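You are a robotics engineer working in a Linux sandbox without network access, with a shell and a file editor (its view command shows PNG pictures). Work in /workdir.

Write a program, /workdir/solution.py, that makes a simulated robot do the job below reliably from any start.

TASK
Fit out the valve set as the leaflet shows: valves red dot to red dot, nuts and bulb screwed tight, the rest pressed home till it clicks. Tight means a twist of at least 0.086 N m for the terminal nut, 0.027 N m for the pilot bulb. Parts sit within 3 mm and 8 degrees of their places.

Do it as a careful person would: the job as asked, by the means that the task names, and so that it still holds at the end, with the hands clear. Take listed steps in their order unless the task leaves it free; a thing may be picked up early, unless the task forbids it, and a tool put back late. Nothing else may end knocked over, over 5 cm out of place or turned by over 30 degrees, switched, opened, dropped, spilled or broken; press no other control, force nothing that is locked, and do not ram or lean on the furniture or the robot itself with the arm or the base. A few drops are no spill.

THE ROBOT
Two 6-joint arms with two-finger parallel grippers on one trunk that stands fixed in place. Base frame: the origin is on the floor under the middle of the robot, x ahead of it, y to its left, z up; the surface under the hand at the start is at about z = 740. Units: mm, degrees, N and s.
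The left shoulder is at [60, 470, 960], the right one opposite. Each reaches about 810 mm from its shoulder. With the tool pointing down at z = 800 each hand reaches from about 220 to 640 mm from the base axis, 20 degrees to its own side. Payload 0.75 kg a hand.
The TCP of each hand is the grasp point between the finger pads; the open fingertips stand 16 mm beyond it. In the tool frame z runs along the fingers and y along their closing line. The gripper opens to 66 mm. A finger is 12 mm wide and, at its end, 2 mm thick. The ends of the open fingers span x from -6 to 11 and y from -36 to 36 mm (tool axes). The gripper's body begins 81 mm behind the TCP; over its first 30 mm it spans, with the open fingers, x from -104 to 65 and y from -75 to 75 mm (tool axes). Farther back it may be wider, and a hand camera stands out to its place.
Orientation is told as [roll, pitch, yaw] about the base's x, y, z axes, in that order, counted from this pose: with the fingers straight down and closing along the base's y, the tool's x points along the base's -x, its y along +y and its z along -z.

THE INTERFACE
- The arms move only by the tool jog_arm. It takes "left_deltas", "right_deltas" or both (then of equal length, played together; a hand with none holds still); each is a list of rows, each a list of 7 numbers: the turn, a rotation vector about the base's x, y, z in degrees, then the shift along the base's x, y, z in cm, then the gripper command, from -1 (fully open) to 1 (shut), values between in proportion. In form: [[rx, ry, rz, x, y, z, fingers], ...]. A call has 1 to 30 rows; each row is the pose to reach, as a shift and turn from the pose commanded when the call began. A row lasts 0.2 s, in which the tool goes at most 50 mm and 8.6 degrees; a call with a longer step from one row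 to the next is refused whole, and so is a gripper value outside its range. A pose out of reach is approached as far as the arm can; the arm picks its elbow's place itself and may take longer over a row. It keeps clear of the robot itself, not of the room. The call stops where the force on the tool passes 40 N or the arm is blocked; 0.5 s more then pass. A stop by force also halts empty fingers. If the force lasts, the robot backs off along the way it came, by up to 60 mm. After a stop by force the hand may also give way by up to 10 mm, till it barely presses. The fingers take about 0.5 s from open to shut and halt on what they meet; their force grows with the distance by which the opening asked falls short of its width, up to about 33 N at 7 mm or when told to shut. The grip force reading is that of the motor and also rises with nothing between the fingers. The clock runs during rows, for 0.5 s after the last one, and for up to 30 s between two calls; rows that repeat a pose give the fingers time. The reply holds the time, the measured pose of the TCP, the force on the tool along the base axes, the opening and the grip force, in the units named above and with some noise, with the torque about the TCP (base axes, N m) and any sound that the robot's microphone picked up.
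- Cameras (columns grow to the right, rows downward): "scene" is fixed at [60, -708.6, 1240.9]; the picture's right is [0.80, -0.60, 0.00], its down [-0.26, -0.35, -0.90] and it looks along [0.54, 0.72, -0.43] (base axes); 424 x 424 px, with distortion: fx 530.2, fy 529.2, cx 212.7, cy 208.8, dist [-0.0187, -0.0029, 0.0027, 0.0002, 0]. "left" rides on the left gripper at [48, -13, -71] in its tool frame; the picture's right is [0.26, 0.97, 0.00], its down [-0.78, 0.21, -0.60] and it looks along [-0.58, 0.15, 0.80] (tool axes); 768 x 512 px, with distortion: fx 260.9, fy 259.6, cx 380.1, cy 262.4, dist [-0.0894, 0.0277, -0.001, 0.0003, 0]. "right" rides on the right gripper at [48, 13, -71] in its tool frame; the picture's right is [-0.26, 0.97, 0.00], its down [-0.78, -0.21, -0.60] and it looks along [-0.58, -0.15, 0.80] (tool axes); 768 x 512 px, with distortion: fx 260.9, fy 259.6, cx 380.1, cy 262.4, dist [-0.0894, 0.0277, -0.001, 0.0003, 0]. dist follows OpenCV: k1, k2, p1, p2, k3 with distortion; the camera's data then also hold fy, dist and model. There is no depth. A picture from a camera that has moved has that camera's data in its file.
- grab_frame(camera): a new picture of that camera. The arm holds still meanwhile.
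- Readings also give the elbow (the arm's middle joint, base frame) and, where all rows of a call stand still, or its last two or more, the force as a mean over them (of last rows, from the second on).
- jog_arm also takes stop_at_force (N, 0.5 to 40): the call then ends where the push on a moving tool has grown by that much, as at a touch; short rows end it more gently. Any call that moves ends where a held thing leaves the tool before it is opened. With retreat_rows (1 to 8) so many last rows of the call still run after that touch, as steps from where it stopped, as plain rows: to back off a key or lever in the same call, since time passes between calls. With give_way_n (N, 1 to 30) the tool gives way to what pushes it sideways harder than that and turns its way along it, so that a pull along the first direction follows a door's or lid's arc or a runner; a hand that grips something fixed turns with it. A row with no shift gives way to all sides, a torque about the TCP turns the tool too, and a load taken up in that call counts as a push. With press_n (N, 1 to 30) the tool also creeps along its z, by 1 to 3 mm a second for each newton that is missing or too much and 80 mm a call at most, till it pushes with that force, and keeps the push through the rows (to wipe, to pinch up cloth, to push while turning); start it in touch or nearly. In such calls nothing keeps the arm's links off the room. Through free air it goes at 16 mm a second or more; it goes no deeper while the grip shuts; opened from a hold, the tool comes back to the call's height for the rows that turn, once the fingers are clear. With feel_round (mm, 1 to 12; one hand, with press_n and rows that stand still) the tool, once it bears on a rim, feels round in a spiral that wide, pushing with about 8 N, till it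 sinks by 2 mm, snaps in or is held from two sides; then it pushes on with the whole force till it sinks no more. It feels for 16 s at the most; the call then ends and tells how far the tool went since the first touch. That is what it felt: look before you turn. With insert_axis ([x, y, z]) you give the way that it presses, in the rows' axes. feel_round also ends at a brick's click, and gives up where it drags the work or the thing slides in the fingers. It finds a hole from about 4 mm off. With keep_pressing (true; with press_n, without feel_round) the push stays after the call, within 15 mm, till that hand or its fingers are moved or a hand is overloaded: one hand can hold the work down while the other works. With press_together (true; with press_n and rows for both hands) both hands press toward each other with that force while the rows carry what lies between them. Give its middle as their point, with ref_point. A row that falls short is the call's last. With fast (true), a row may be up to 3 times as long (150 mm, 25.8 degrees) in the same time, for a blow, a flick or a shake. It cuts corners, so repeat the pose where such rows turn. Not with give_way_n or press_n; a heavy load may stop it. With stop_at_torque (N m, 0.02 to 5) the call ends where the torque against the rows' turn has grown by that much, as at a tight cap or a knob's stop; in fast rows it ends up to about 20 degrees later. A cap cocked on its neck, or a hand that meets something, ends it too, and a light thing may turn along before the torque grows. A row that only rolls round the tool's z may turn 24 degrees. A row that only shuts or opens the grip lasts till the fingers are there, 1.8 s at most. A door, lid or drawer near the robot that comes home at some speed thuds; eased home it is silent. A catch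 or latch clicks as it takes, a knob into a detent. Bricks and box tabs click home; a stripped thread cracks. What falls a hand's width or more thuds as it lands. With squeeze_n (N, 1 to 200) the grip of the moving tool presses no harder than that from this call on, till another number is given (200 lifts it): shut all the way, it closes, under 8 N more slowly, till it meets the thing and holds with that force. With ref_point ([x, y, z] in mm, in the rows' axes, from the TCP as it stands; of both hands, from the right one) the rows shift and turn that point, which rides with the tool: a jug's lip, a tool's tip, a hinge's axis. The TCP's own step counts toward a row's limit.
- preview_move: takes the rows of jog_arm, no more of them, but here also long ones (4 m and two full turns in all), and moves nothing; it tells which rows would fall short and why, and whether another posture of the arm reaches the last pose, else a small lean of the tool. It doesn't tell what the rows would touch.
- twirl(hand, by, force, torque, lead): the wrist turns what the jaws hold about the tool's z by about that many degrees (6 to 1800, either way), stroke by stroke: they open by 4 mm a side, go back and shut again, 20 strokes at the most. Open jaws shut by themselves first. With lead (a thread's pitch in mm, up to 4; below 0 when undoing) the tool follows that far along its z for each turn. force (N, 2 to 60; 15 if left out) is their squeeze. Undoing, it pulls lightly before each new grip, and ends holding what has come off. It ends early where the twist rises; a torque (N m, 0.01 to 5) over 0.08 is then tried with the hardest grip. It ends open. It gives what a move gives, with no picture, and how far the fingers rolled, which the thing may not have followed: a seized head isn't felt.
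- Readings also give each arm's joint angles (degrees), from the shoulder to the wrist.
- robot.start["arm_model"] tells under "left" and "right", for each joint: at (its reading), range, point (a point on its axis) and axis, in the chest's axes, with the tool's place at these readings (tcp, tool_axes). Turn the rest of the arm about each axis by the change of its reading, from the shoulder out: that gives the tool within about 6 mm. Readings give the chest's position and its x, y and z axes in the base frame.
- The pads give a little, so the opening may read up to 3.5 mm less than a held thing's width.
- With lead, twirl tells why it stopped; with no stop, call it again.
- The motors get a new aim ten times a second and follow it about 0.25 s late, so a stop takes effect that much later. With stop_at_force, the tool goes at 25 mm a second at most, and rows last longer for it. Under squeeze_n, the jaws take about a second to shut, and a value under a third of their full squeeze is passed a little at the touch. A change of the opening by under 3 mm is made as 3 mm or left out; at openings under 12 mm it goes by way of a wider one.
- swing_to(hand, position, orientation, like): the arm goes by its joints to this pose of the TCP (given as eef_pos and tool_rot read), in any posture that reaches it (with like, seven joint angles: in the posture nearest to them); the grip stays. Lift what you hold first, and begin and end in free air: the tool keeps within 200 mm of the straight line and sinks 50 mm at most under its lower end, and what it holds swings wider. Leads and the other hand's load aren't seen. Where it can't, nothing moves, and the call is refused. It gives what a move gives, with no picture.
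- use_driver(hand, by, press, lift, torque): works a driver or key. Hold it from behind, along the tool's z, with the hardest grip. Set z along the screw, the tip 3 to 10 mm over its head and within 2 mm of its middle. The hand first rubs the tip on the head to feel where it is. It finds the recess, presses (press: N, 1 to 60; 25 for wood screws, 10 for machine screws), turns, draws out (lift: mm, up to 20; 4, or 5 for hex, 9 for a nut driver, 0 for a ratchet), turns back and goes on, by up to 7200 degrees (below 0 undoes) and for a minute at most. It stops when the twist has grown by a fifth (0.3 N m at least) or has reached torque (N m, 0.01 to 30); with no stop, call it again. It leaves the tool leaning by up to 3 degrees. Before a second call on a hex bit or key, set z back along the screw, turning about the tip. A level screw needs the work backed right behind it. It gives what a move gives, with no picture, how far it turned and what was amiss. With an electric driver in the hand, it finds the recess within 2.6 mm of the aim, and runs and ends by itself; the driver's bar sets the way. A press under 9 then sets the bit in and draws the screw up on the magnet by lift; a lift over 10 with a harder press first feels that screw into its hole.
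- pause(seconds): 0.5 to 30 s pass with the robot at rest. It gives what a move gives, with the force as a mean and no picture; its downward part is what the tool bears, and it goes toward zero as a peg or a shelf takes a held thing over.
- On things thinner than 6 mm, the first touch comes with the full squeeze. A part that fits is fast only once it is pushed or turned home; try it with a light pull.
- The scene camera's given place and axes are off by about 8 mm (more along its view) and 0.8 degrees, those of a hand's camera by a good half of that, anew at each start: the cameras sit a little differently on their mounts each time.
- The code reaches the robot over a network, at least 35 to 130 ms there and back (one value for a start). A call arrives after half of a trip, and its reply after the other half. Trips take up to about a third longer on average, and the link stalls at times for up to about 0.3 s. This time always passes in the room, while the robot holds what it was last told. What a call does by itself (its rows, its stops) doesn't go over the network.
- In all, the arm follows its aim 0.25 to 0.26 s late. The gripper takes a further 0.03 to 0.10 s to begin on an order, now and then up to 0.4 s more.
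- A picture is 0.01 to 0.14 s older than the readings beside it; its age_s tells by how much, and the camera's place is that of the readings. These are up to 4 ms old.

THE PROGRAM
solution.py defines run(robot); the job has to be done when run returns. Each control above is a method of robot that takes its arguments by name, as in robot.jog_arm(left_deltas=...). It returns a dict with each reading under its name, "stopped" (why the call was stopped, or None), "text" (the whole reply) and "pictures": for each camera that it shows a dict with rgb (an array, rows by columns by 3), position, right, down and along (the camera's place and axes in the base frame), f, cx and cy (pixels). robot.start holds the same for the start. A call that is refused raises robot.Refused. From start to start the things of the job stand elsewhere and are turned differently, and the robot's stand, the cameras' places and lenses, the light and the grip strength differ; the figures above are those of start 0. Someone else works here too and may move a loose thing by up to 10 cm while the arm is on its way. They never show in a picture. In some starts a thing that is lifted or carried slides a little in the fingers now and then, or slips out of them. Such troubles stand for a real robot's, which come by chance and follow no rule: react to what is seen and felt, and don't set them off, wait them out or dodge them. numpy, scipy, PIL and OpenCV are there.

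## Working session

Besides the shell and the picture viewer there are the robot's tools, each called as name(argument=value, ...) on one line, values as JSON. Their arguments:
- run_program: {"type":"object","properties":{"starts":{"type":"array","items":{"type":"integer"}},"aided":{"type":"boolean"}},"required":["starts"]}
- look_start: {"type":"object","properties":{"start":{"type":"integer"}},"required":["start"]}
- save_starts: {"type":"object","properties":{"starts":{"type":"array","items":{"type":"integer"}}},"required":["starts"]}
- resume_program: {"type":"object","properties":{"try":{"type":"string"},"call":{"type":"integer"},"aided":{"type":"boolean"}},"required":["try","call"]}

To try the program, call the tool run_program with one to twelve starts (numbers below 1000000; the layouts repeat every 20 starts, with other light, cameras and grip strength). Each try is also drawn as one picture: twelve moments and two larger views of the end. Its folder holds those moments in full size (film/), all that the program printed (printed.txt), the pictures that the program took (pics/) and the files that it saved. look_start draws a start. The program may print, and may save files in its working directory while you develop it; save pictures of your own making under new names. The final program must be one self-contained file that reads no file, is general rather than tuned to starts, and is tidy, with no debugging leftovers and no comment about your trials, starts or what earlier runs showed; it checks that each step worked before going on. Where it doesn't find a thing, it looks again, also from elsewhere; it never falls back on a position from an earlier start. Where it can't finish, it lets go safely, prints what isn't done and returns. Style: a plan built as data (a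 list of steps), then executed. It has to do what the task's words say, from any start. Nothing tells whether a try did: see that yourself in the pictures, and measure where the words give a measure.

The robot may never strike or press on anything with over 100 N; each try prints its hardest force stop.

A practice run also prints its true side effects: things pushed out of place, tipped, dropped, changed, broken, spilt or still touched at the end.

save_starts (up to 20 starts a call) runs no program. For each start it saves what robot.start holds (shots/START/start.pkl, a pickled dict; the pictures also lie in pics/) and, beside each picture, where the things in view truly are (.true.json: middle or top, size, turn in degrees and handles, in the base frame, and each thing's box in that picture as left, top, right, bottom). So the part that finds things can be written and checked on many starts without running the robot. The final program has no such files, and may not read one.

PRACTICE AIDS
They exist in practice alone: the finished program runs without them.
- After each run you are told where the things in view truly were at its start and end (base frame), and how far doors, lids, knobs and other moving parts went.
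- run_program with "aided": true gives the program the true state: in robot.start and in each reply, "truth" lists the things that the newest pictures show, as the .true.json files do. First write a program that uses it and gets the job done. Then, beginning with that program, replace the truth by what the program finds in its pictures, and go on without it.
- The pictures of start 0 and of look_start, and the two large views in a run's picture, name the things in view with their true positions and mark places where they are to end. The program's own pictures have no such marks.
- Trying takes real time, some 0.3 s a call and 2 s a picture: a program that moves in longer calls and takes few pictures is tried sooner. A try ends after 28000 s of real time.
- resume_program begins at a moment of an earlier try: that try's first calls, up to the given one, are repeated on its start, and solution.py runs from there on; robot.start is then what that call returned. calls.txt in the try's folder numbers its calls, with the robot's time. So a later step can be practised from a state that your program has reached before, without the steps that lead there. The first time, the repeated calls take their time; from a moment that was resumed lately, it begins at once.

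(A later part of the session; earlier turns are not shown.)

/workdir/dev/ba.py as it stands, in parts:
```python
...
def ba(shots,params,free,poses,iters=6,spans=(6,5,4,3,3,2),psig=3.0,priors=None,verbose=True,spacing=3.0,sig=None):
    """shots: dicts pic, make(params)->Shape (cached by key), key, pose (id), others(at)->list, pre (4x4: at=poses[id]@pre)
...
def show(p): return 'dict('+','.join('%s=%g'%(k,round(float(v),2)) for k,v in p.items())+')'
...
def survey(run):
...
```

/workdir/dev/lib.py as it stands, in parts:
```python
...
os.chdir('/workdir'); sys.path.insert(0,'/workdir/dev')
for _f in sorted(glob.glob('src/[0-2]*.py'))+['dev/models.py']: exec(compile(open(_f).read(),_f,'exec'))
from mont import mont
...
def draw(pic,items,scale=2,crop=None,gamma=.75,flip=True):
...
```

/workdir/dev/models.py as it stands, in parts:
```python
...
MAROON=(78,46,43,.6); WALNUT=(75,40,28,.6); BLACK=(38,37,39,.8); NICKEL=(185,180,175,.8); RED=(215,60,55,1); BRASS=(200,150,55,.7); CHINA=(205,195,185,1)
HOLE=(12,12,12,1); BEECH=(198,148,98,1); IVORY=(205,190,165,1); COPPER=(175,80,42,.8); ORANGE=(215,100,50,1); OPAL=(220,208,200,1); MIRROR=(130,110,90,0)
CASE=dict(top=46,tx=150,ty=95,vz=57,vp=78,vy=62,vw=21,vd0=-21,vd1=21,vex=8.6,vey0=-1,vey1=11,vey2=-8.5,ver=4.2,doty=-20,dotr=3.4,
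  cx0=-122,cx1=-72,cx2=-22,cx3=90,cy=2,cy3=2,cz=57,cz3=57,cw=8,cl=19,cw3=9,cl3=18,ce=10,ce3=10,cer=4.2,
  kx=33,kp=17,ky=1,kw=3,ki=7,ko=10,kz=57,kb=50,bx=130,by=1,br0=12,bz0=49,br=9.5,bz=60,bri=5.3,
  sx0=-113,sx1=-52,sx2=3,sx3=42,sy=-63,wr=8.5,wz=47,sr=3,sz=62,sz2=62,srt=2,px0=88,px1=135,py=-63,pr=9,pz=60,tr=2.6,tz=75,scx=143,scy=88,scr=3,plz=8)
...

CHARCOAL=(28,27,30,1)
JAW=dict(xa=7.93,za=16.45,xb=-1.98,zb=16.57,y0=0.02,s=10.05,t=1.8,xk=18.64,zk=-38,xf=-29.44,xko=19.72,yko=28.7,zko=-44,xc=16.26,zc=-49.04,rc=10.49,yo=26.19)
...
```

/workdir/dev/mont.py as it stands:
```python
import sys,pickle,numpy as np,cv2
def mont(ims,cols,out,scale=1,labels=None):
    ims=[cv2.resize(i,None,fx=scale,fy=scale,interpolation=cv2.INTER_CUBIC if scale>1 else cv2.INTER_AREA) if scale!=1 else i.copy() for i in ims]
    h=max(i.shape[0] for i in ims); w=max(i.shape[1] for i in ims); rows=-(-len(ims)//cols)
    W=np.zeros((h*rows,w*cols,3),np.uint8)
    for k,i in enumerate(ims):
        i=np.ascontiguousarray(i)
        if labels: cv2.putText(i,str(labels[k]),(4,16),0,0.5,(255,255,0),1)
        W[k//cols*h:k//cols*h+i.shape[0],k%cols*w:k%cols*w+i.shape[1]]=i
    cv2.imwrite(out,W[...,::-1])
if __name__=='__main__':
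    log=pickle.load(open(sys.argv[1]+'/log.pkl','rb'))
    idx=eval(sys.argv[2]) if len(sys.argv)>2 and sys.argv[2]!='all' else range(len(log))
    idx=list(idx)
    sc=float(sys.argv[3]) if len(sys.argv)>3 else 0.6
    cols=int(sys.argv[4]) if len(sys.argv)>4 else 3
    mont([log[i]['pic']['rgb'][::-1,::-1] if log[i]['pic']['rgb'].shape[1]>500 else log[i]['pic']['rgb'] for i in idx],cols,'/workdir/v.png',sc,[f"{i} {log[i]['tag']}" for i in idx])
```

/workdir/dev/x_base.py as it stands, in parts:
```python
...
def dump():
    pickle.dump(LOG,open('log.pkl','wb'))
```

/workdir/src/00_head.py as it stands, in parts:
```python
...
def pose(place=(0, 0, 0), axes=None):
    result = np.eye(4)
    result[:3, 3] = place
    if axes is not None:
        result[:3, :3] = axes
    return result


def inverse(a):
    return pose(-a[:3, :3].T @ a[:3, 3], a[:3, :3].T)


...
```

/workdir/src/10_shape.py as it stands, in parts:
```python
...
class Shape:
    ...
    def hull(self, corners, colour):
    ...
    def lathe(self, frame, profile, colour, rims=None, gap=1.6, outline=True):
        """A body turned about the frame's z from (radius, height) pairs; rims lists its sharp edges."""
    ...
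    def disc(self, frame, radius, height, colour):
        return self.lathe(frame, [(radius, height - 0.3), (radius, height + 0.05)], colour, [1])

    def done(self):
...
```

View /workdir/v.png

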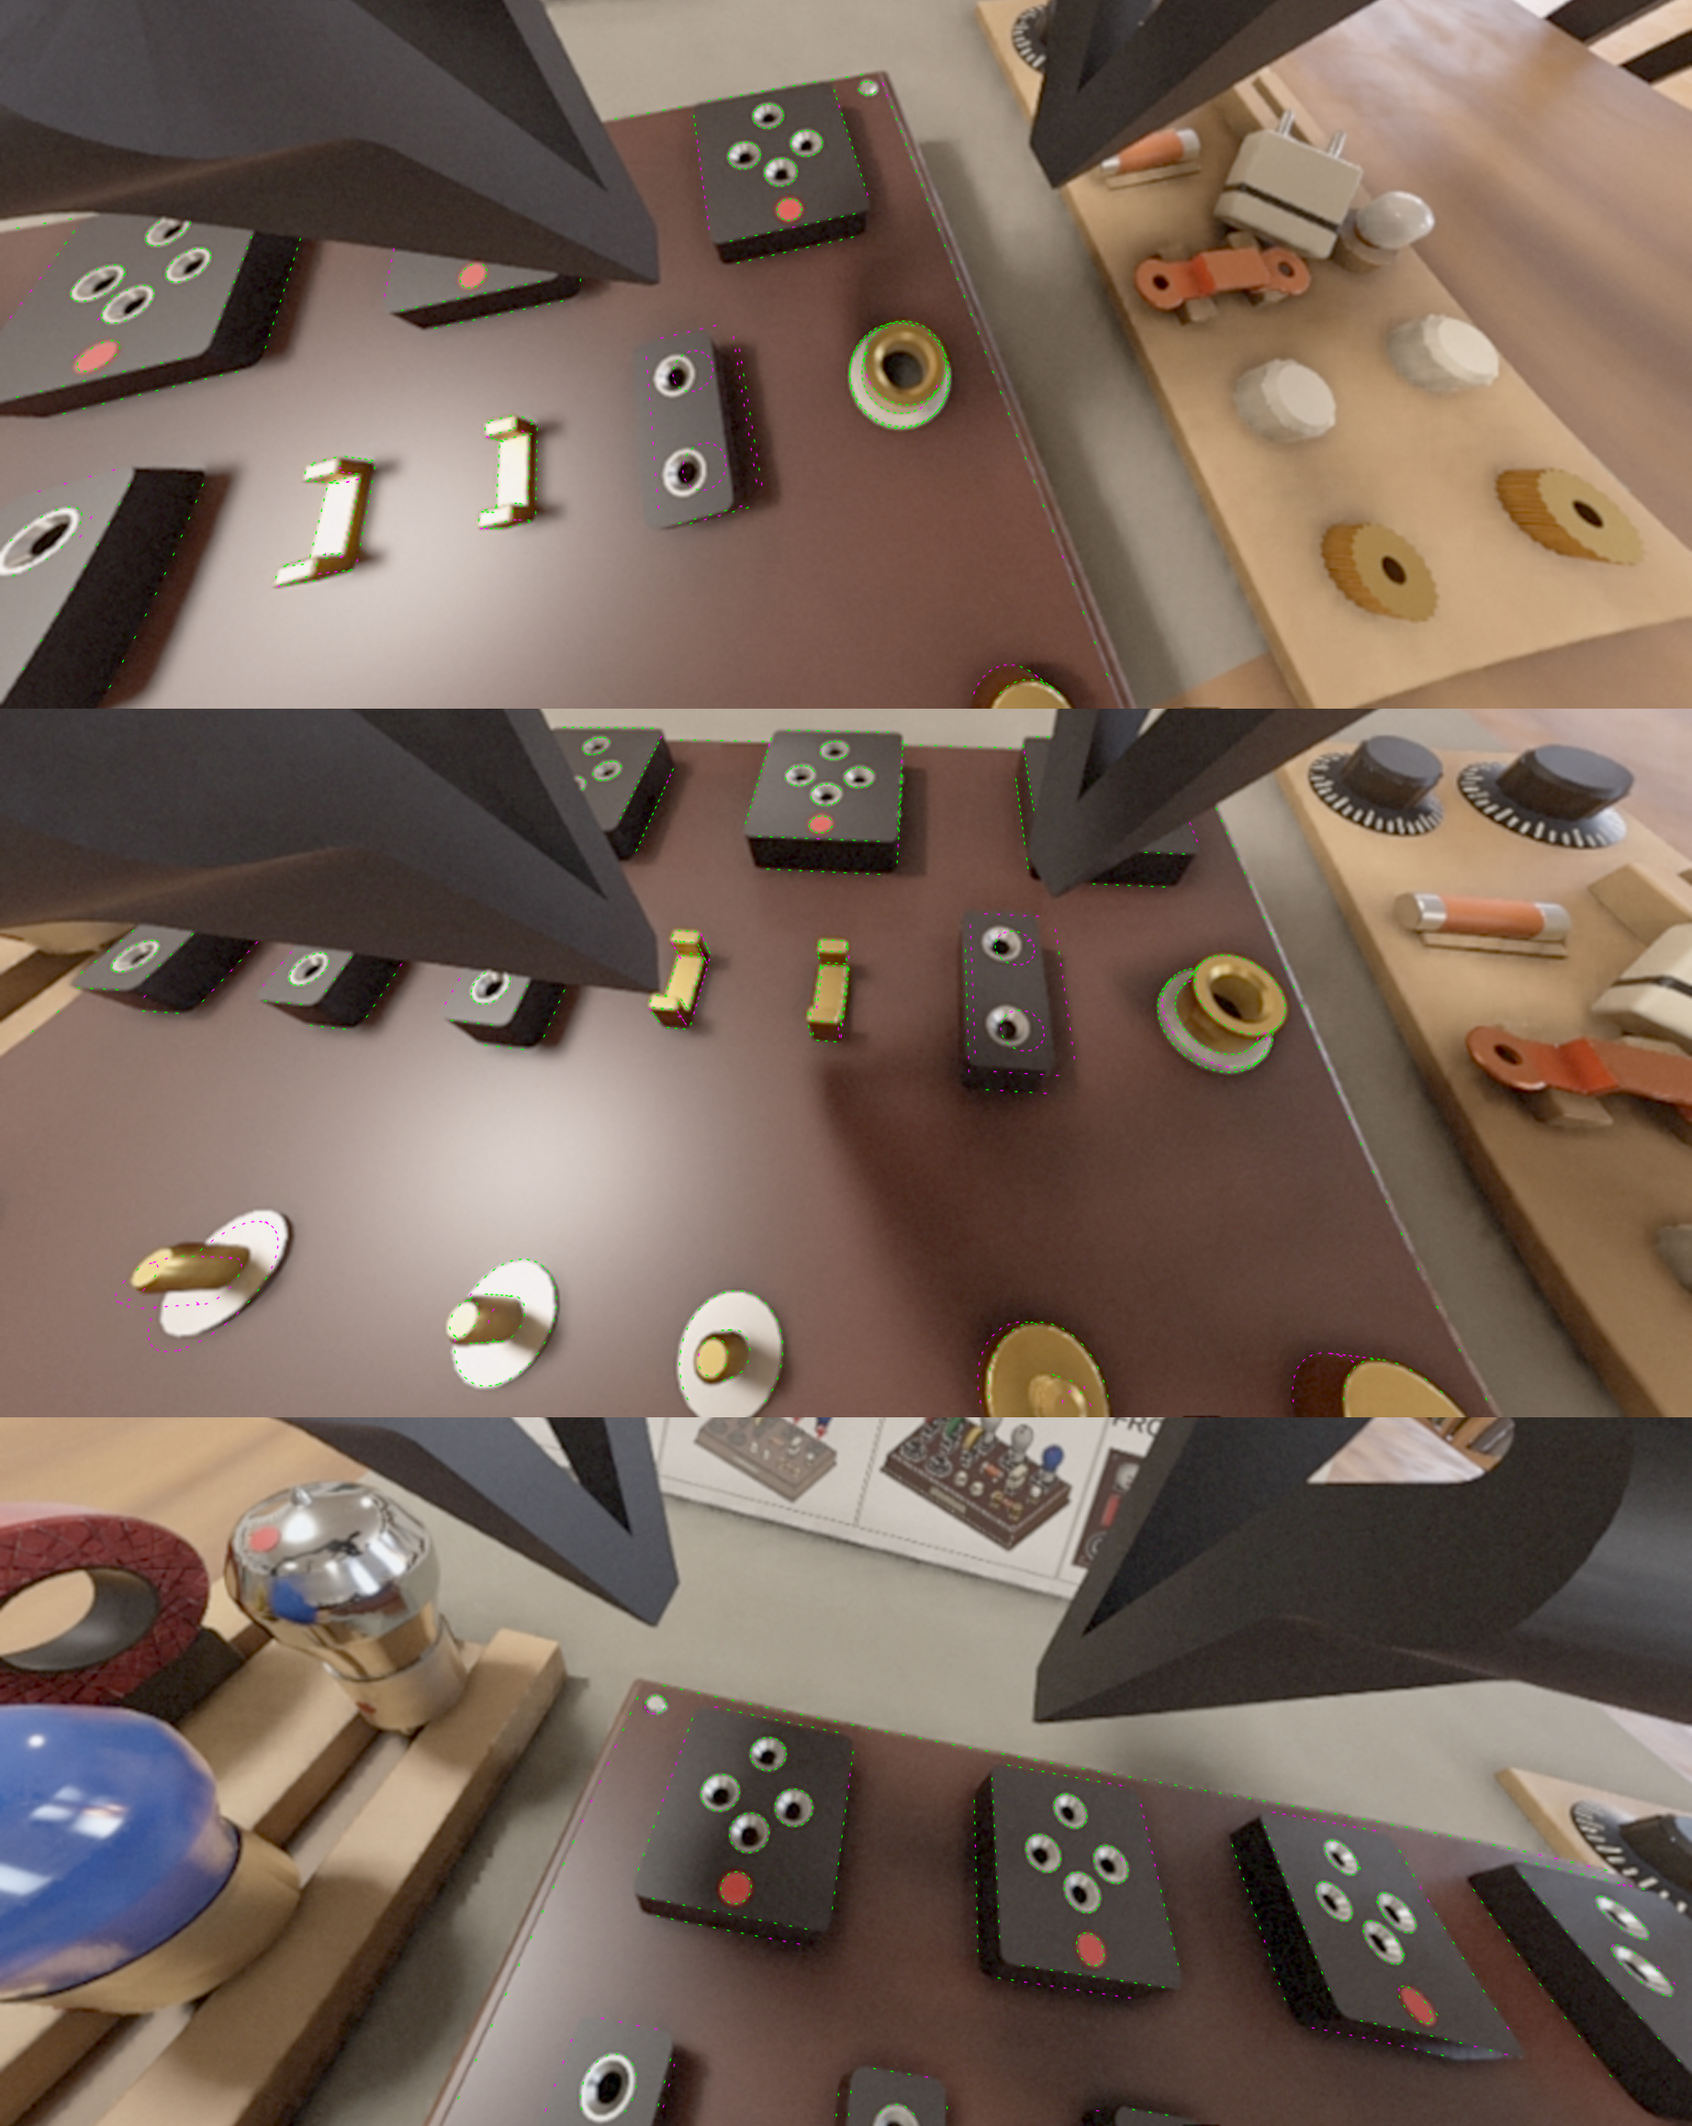

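```bash
cd /workdir/dev && python3 - <<'E'
s=open('models.py').read()
a=s.index('CASE=dict('); b=s.index('CHARCOAL=')
new='''CASE=dict(top=48,tx=145,ty=90,vz=61,vp=72,vy=58,vw=19,vd0=-21,vd1=21,vex=8,vey0=1.2,vey1=12.2,vey2=-5.7,ver=4,doty=-16.5,dotr=2.9,
  cx0=-120,cx1=-74,cx2=-28,cx3=78,cy=0,cy3=0,cz=61,cz3=61,cw=8,cl=17,cw3=8,cl3=17,ce=9,ce3=9,cer=4,
  kx=26,kp=16.5,ky=0,kw=3,ki=6.5,ko=9.3,kz=58,kb=51.7,bx=124,by=0,br0=11,bz0=50.7,br=8.5,bz=60.8,
  sx0=-114,sx1=-56,sx2=-4,sx3=34,sy0=-58,sy=-62,wr0=9,wr=8,wz=50,sr=3,sz=68,sz2=62,srt=2,px0=80,px1=126,py=-62,pr=8,pz=59.6,tr=2.5,tz=74.5,scx=139.7,scy=84.5,scr=2.6,plz=8,bdx=147,bdy=92,bdz=45,plx=154,ply=99)
def case_shape(p):
    g=type('o',(),p); s=Shape()
    s.box((-g.plx,g.plx),(-g.ply,g.ply),(0,g.plz),WALNUT,gap=12,rounded=3)
    s.hull([(x*g.bdx,y*g.bdy,z) for x in(-1,1) for y in(-1,1) for z in(g.plz,g.bdz)],WALNUT)
    s.box((-g.tx,g.tx),(-g.ty,g.ty),(g.bdz,g.top),MAROON,gap=6,rounded=3,foot=False)
    for x in(-1,1):
        for y in(-1,1): s.disc((x*g.scx,y*g.scy),g.scr,g.top+.5,NICKEL)
    for k in range(4):
        x=(k-1.5)*g.vp
        s.box((x-g.vw,x+g.vw),(g.vy+g.vd0,g.vy+g.vd1),(g.top,g.vz),BLACK,rounded=3,gap=3)
        for dx,dy in((-g.vex,g.vey0),(g.vex,g.vey0),(0,g.vey1),(0,g.vey2)): s.disc((x+dx,58+dy),g.ver,g.vz,NICKEL)
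        s.disc((x,58+g.doty),g.dotr,g.vz,RED)
    for x,y,z,w,l,e in[(x,g.cy,g.cz,g.cw,g.cl,g.ce) for x in(g.cx0,g.cx1,g.cx2)]+[(g.cx3,g.cy3,g.cz3,g.cw3,g.cl3,g.ce3)]:
        s.box((x-w,x+w),(y-l,y+l),(g.top,z),BLACK,rounded=2,gap=3)
        for d in(-e,e): s.disc((x,y+d),g.cer,z,NICKEL)
    for x in(g.kx-g.kp,g.kx+g.kp):
        X=(x-g.kw,x+g.kw)
        s.box(X,(g.ky-g.ki,g.ky+g.ki),(g.top,g.kb),BRASS)
        s.box(X,(g.ky-g.ko,g.ky-g.ki),(g.top,g.kz),BRASS); s.box(X,(g.ky+g.ki,g.ky+g.ko),(g.top,g.kz),BRASS)
    s.lathe((g.bx,g.by),[(g.br0,g.top),(g.br0,g.bz0)],CHINA).lathe((g.bx,g.by),[(g.br,g.bz0),(g.br,g.bz)],BRASS)
    for x,y,r,z in((g.sx0,g.sy0,g.wr0,g.sz),(g.sx1,g.sy0,g.wr0,g.sz),(g.sx2,g.sy,g.wr,g.sz2),(g.sx3,g.sy,g.wr,g.sz2)):
        s.lathe((x,y),[(r,g.top),(r,g.wz)],NICKEL,[1]).lathe((x,y),[(g.sr,g.wz),(g.sr,z-2),(g.srt,z)],BRASS,[0,2])
    for x in(g.px0,g.px1):
        s.lathe((x,g.py),[(g.pr,g.top),(g.pr,g.pz)],BRASS).lathe((x,g.py),[(g.tr,g.pz),(g.tr,g.tz-1),(g.tr-.8,g.tz)],BRASS,[2])
    return s.done()

'''
open('models.py','w').write(s[:a]+new+s[b:])
E
cat > t5.py <<'E'
from ba import *
log=survey('runs/005_start14')
_,old=pickle.load(open('dev/case1.pkl','rb')); shots=[];poses={}
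for i in old:
    e=log[i]; c=inverse(old[i]); c[:3,3]=(c[:3,3]-[0,2.4,46])*72/78+[0,0,48]
    poses[i]=inverse(c); shots.append(dict(pic=e['P'],key=0,make=case_shape,pose=i,others=lambda at,e=e:e['others']))
p=dict(CASE)
ba(shots,p,[],poses,2,(4,3))
ba(shots,p,['cx3','sx0','sx1','sy0','wr0','sz'],poses,4,(12,10,8,5),psig=3)
ba(shots,p,[k for k in p if k not in('top','vp','vy','bdx','bdy','bdz','plx','ply','plz')],poses,5,(5,4,3),psig=2)
print(show(p)); print([round(s['fit'].support,2) for s in shots]); pickle.dump((p,poses),open('dev/case2.pkl','wb'))
mont([draw(shots[i]['pic'],[(shots[i]['fit'],(0,255,0))],2.4,(0,190,768,322),.55) for i in(8,10,19)],1,'v.png')
E
time python3 t5.py
```

```text
it 0 rms 0.447 support 0.582 
it 1 rms 0.442 support 0.586 

it 0 rms 0.442 support 0.606 step 1.89
it 1 rms 0.437 support 0.612 step 0.76
it 2 rms 0.435 support 0.612 step 1.05
it 3 rms 0.433 support 0.612 step 0.18
cx3=77.94, sx0=-115.10, sx1=-57.02, sy0=-59.92, wr0=8.06, sz=69.47
it 0 rms 0.355 support 0.661 step 1.75
it 1 rms 0.343 support 0.667 step 0.49
it 2 rms 0.340 support 0.667 step 0.17
it 3 rms 0.340 support 0.667 step 0.15
it 4 rms 0.340 support 0.667 step 0.03
tx=145.16, ty=88.27, vz=61.03, vw=19.10, vd0=-22.47, vd1=19.75, vex=8.01, vey0=0.03, vey1=10.98, vey2=-6.96, ver=4.03, doty=-17.73, dotr=2.89, cx0=-120.03, cx1=-74.02, cx2=-28.03, cx3=77.97, cy=-0.43, cy3=-0.34, cz=60.99, cz3=60.88, cw=8.13, cl=17.05, cw3=8.09, cl3=17.07, ce=8.97, ce3=9.01, cer=4.05, kx=25.92, kp=16.48, ky=-0.31, kw=3.01, ki=6.56, ko=9.31, kz=58.07, kb=51.69, bx=124.07, by=-0.19, br0=11.13, bz0=50.66, br=8.49, bz=60.82, sx0=-115.14, sx1=-57.13, sx2=-4.10, sx3=33.89, sy0=-60.37, sy=-62.31, wr0=8.05, wr=8.04, wz=49.90, sr=2.90, sz=69.49, sz2=61.87, srt=2.06, px0=80.05, px1=126.06, py=-62.31, pr=8.01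, pz=59.58, tr=2.47, tz=74.44, scx=139.92, scy=82.02, scr=2.63
dict(top=48,tx=145.16,ty=88.27,vz=61.03,vp=72,vy=58,vw=19.1,vd0=-22.47,vd1=19.75,vex=8.01,vey0=0.03,vey1=10.98,vey2=-6.96,ver=4.03,doty=-17.73,dotr=2.89,cx0=-120.03,cx1=-74.02,cx2=-28.03,cx3=77.97,cy=-0.43,cy3=-0.34,cz=60.99,cz3=60.88,cw=8.13,cl=17.05,cw3=8.09,cl3=17.07,ce=8.97,ce3=9.01,cer=4.05,kx=25.92,kp=16.48,ky=-0.31,kw=3.01,ki=6.56,ko=9.31,kz=58.07,kb=51.69,bx=124.07,by=-0.19,br0=11.13,bz0=50.66,br=8.49,bz=60.82,sx0=-115.14,sx1=-57.13,sx2=-4.1,sx3=33.89,sy0=-60.37,sy=-62.31,wr0=8.05,wr=8.04,wz=49.9,sr=2.9,sz=69.49,sz2=61.87,srt=2.06,px0=80.05,px1=126.06,py=-62.31,pr=8.01,pz=59.58,tr=2.47,tz=74.44,scx=139.92,scy=82.02,scr=2.63,plz=8,bdx=147,bdy=92,bdz=45,plx=154,ply=99)
[0.63, 0.69, 0.69, 0.72, 0.61, 0.74, 0.73, 0.66, 0.67, 0.67, 0.66, 0.6, 0.67, 0.67, 0.7, 0.71, 0.67, 0.68, 0.7, 0.69, 0.68, 0.63]
real	0m14.576s
user	0m21.891s
sys	0m0.583s
```

View /workdir/v.png

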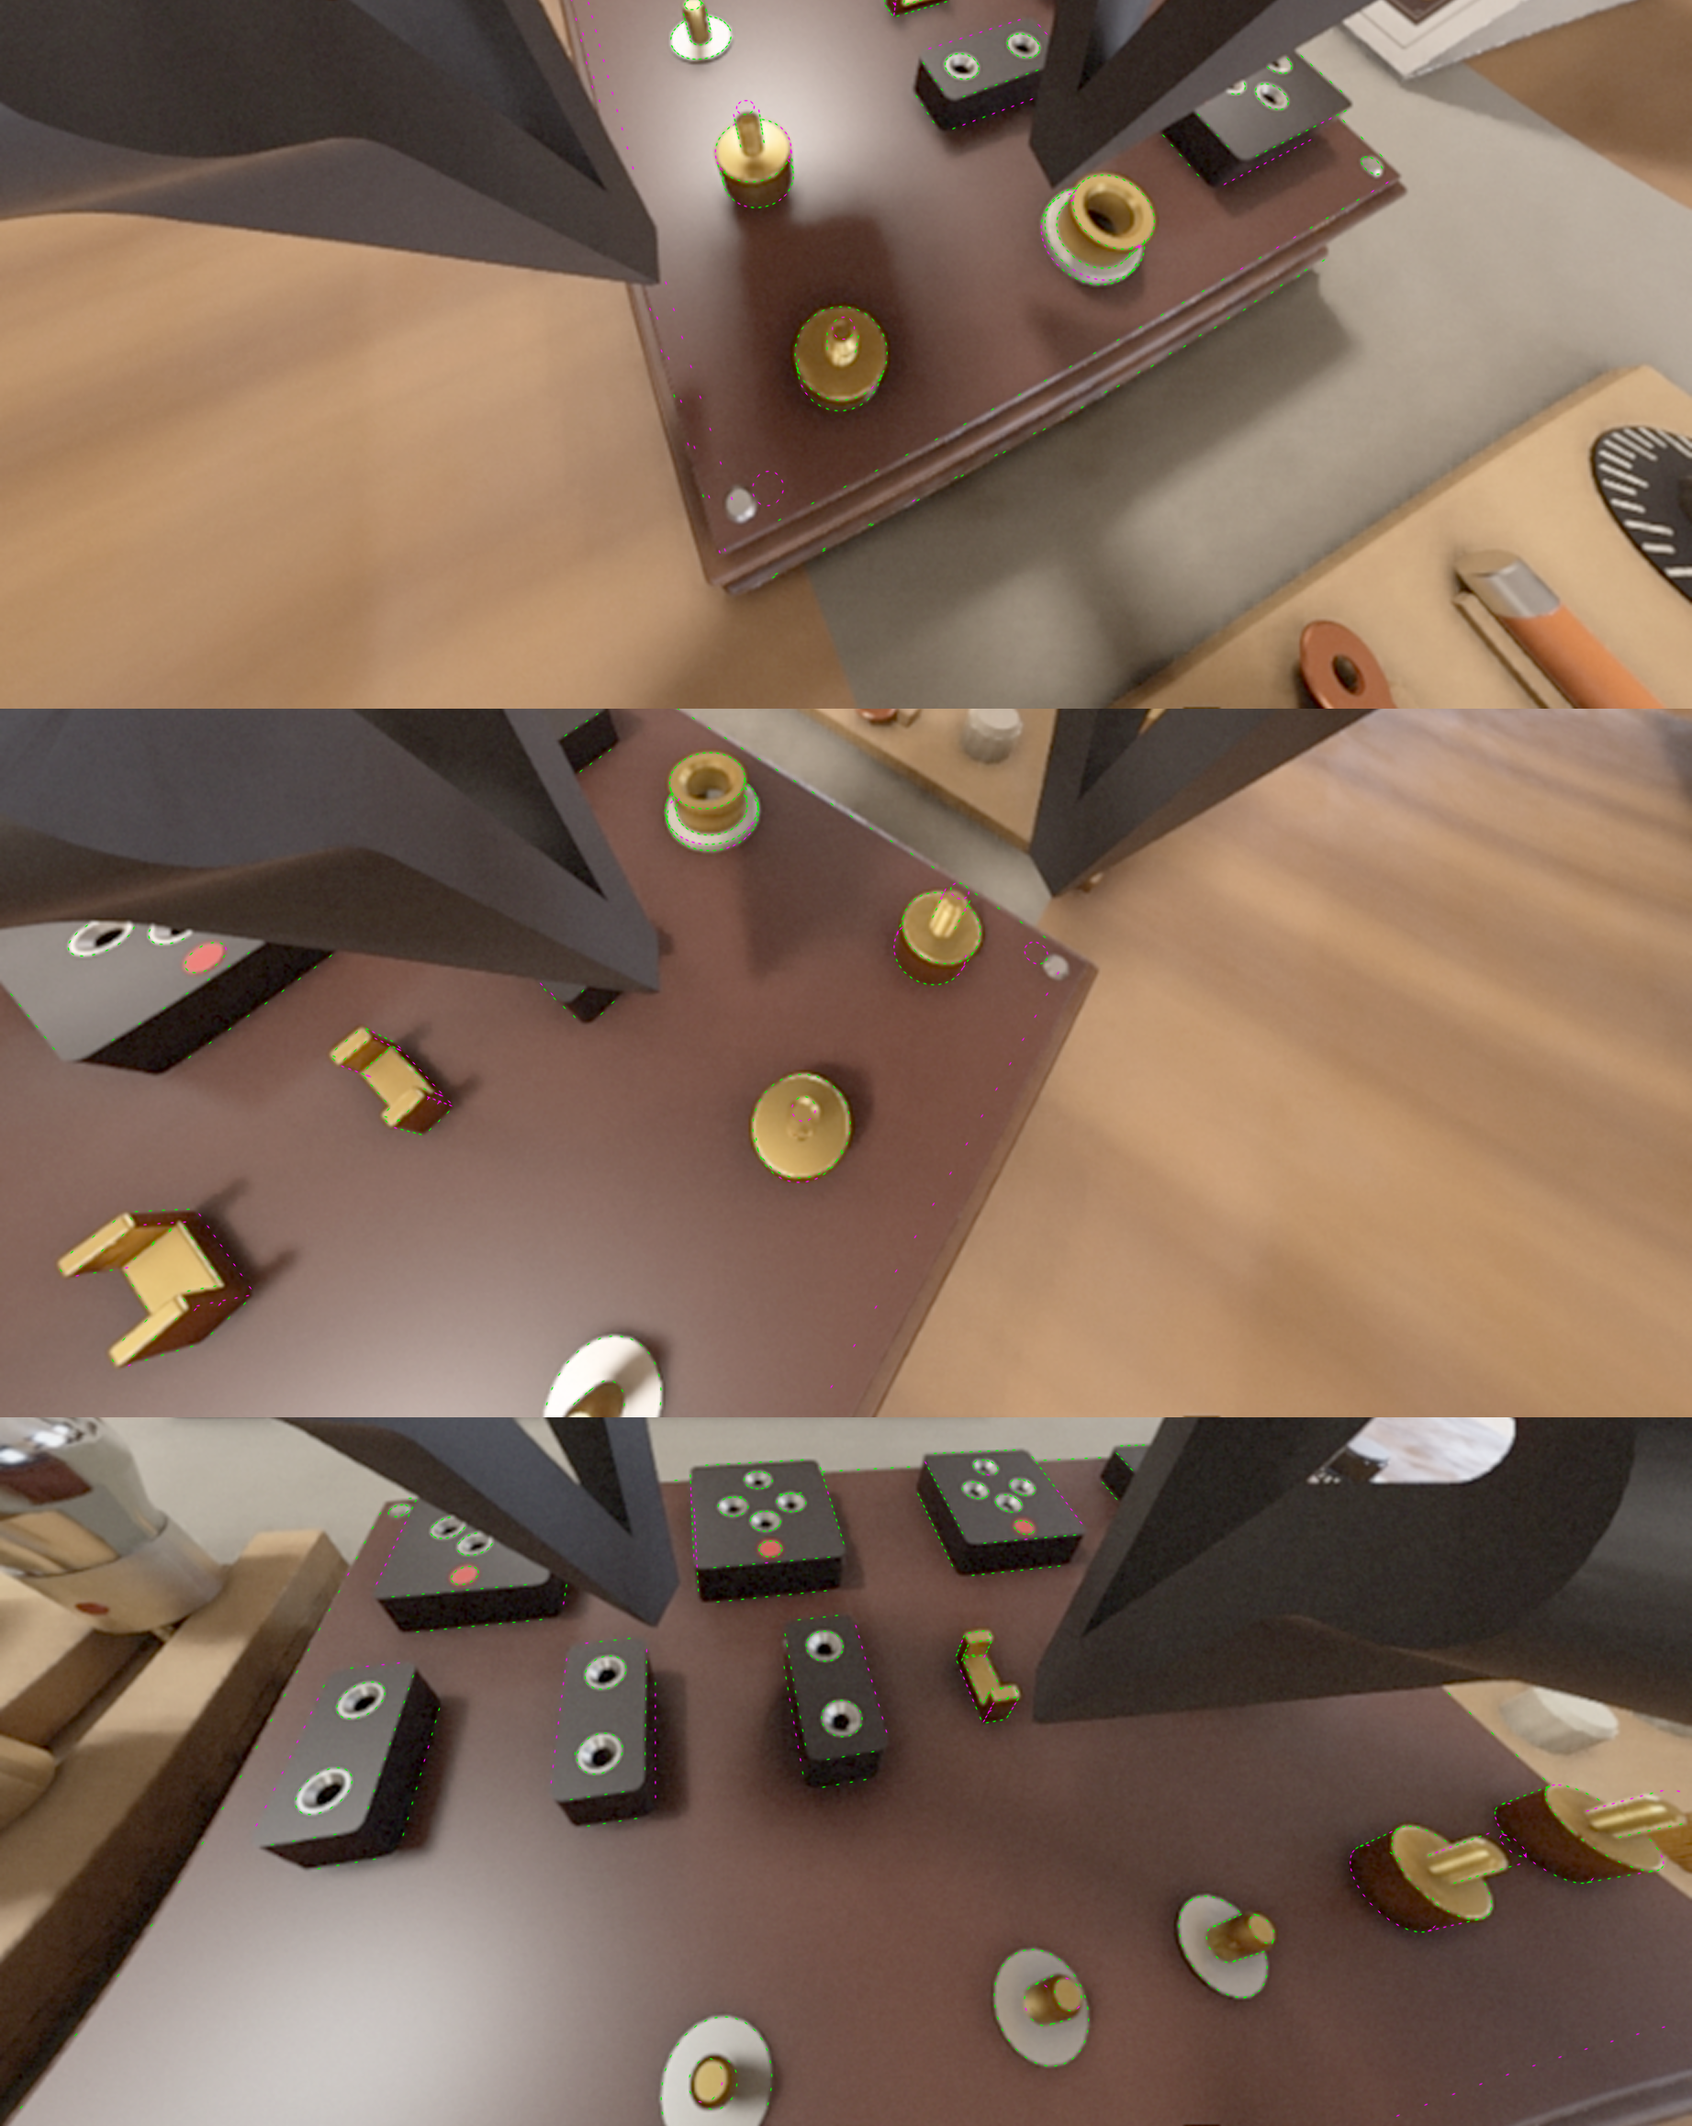

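```bash
cd /workdir/dev && cat > t6.py <<'E'
from ba import *
log=survey('runs/005_start14')
p,old=pickle.load(open('dev/case2.pkl','rb')); shots=[];poses={}
for i in old:
    e=log[i]; poses[i]=old[i]@pose((0,-2.33,0)); shots.append(dict(pic=e['P'],key=0,make=case_shape,pose=i,others=lambda at,e=e:e['others']))
for k in 'vy vey0 vey1 vey2 doty cy cy3 ky by sy0 sy py ty scy'.split(): p[k]+=2.33
p['tz']=71.5; p['cy3']=2
ba(shots,p,[k for k in p if k not in('top','vp','vy','bdx','bdy','bdz','plx','ply','plz','cy3')],poses,5,(5,4,3),psig=2)
print(show(p)); pickle.dump((p,poses),open('dev/case3.pkl','wb'))
ims=[cv2.resize((((log[i]['pic']['rgb'][::-1,::-1][y:y+200,x:x+300]/255.)**.7)*255).astype('u1'),None,fx=3,fy=3,interpolation=cv2.INTER_CUBIC) for i,x,y in((3,250,170),(7,300,230),(7,150,300),(10,230,220),(10,400,280),(8,250,220))]
mont(ims,2,'v.png')
E
time python3 t6.py; cd ..; python3 dev/mont.py runs/005_start14 "[1,2,4,5,6,8,9,11,12]" 0.8 3 && cp v.png v2.png; cd dev; python3 t6.py >/dev/null
```

```text
it 0 rms 0.350 support 0.680 step 0.63
it 1 rms 0.349 support 0.680 step 0.06
it 2 rms 0.347 support 0.681 step 0.05
it 3 rms 0.346 support 0.681 step 0.05
it 4 rms 0.346 support 0.681 step 0.04
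tx=145.18, ty=90.61, vz=61.04, vw=19.10, vd0=-22.54, vd1=19.69, vex=8.01, vey0=2.29, vey1=13.23, vey2=-4.70, ver=4.03, doty=-15.47, dotr=2.89, cx0=-120.07, cx1=-74.02, cx2=-28.01, cx3=78.01, cy=1.82, cz=60.99, cz3=60.84, cw=8.14, cl=17.06, cw3=8.08, cl3=17.11, ce=8.98, ce3=9.02, cer=4.05, kx=25.96, kp=16.48, ky=1.95, kw=3.02, ki=6.56, ko=9.31, kz=58.06, kb=51.69, bx=124.10, by=2.10, br0=11.13, bz0=50.65, br=8.49, bz=60.81, sx0=-115.18, sx1=-57.09, sx2=-4.03, sx3=33.97, sy0=-58.16, sy=-60.07, wr0=8.06, wr=8.04, wz=49.89, sr=2.91, sz=69.49, sz2=61.86, srt=2.06, px0=80.13, px1=126.12, py=-60.03, pr=8.01, pz=59.56, tr=2.42, tz=70.87, scx=139.94, scy=84.44, scr=2.61
dict(top=48,tx=145.18,ty=90.61,vz=61.04,vp=72,vy=60.33,vw=19.1,vd0=-22.54,vd1=19.69,vex=8.01,vey0=2.29,vey1=13.23,vey2=-4.7,ver=4.03,doty=-15.47,dotr=2.89,cx0=-120.07,cx1=-74.02,cx2=-28.01,cx3=78.01,cy=1.82,cy3=2,cz=60.99,cz3=60.84,cw=8.14,cl=17.06,cw3=8.08,cl3=17.11,ce=8.98,ce3=9.02,cer=4.05,kx=25.96,kp=16.48,ky=1.95,kw=3.02,ki=6.56,ko=9.31,kz=58.06,kb=51.69,bx=124.1,by=2.1,br0=11.13,bz0=50.65,br=8.49,bz=60.81,sx0=-115.18,sx1=-57.09,sx2=-4.03,sx3=33.97,sy0=-58.16,sy=-60.07,wr0=8.06,wr=8.04,wz=49.89,sr=2.91,sz=69.49,sz2=61.86,srt=2.06,px0=80.13,px1=126.12,py=-60.03,pr=8.01,pz=59.56,tr=2.42,tz=70.87,scx=139.94,scy=84.44,scr=2.61,plz=8,bdx=147,bdy=92,bdz=45,plx=154,ply=99)
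real	0m15.850s
user	0m21.908s
sys	0m0.537s
```

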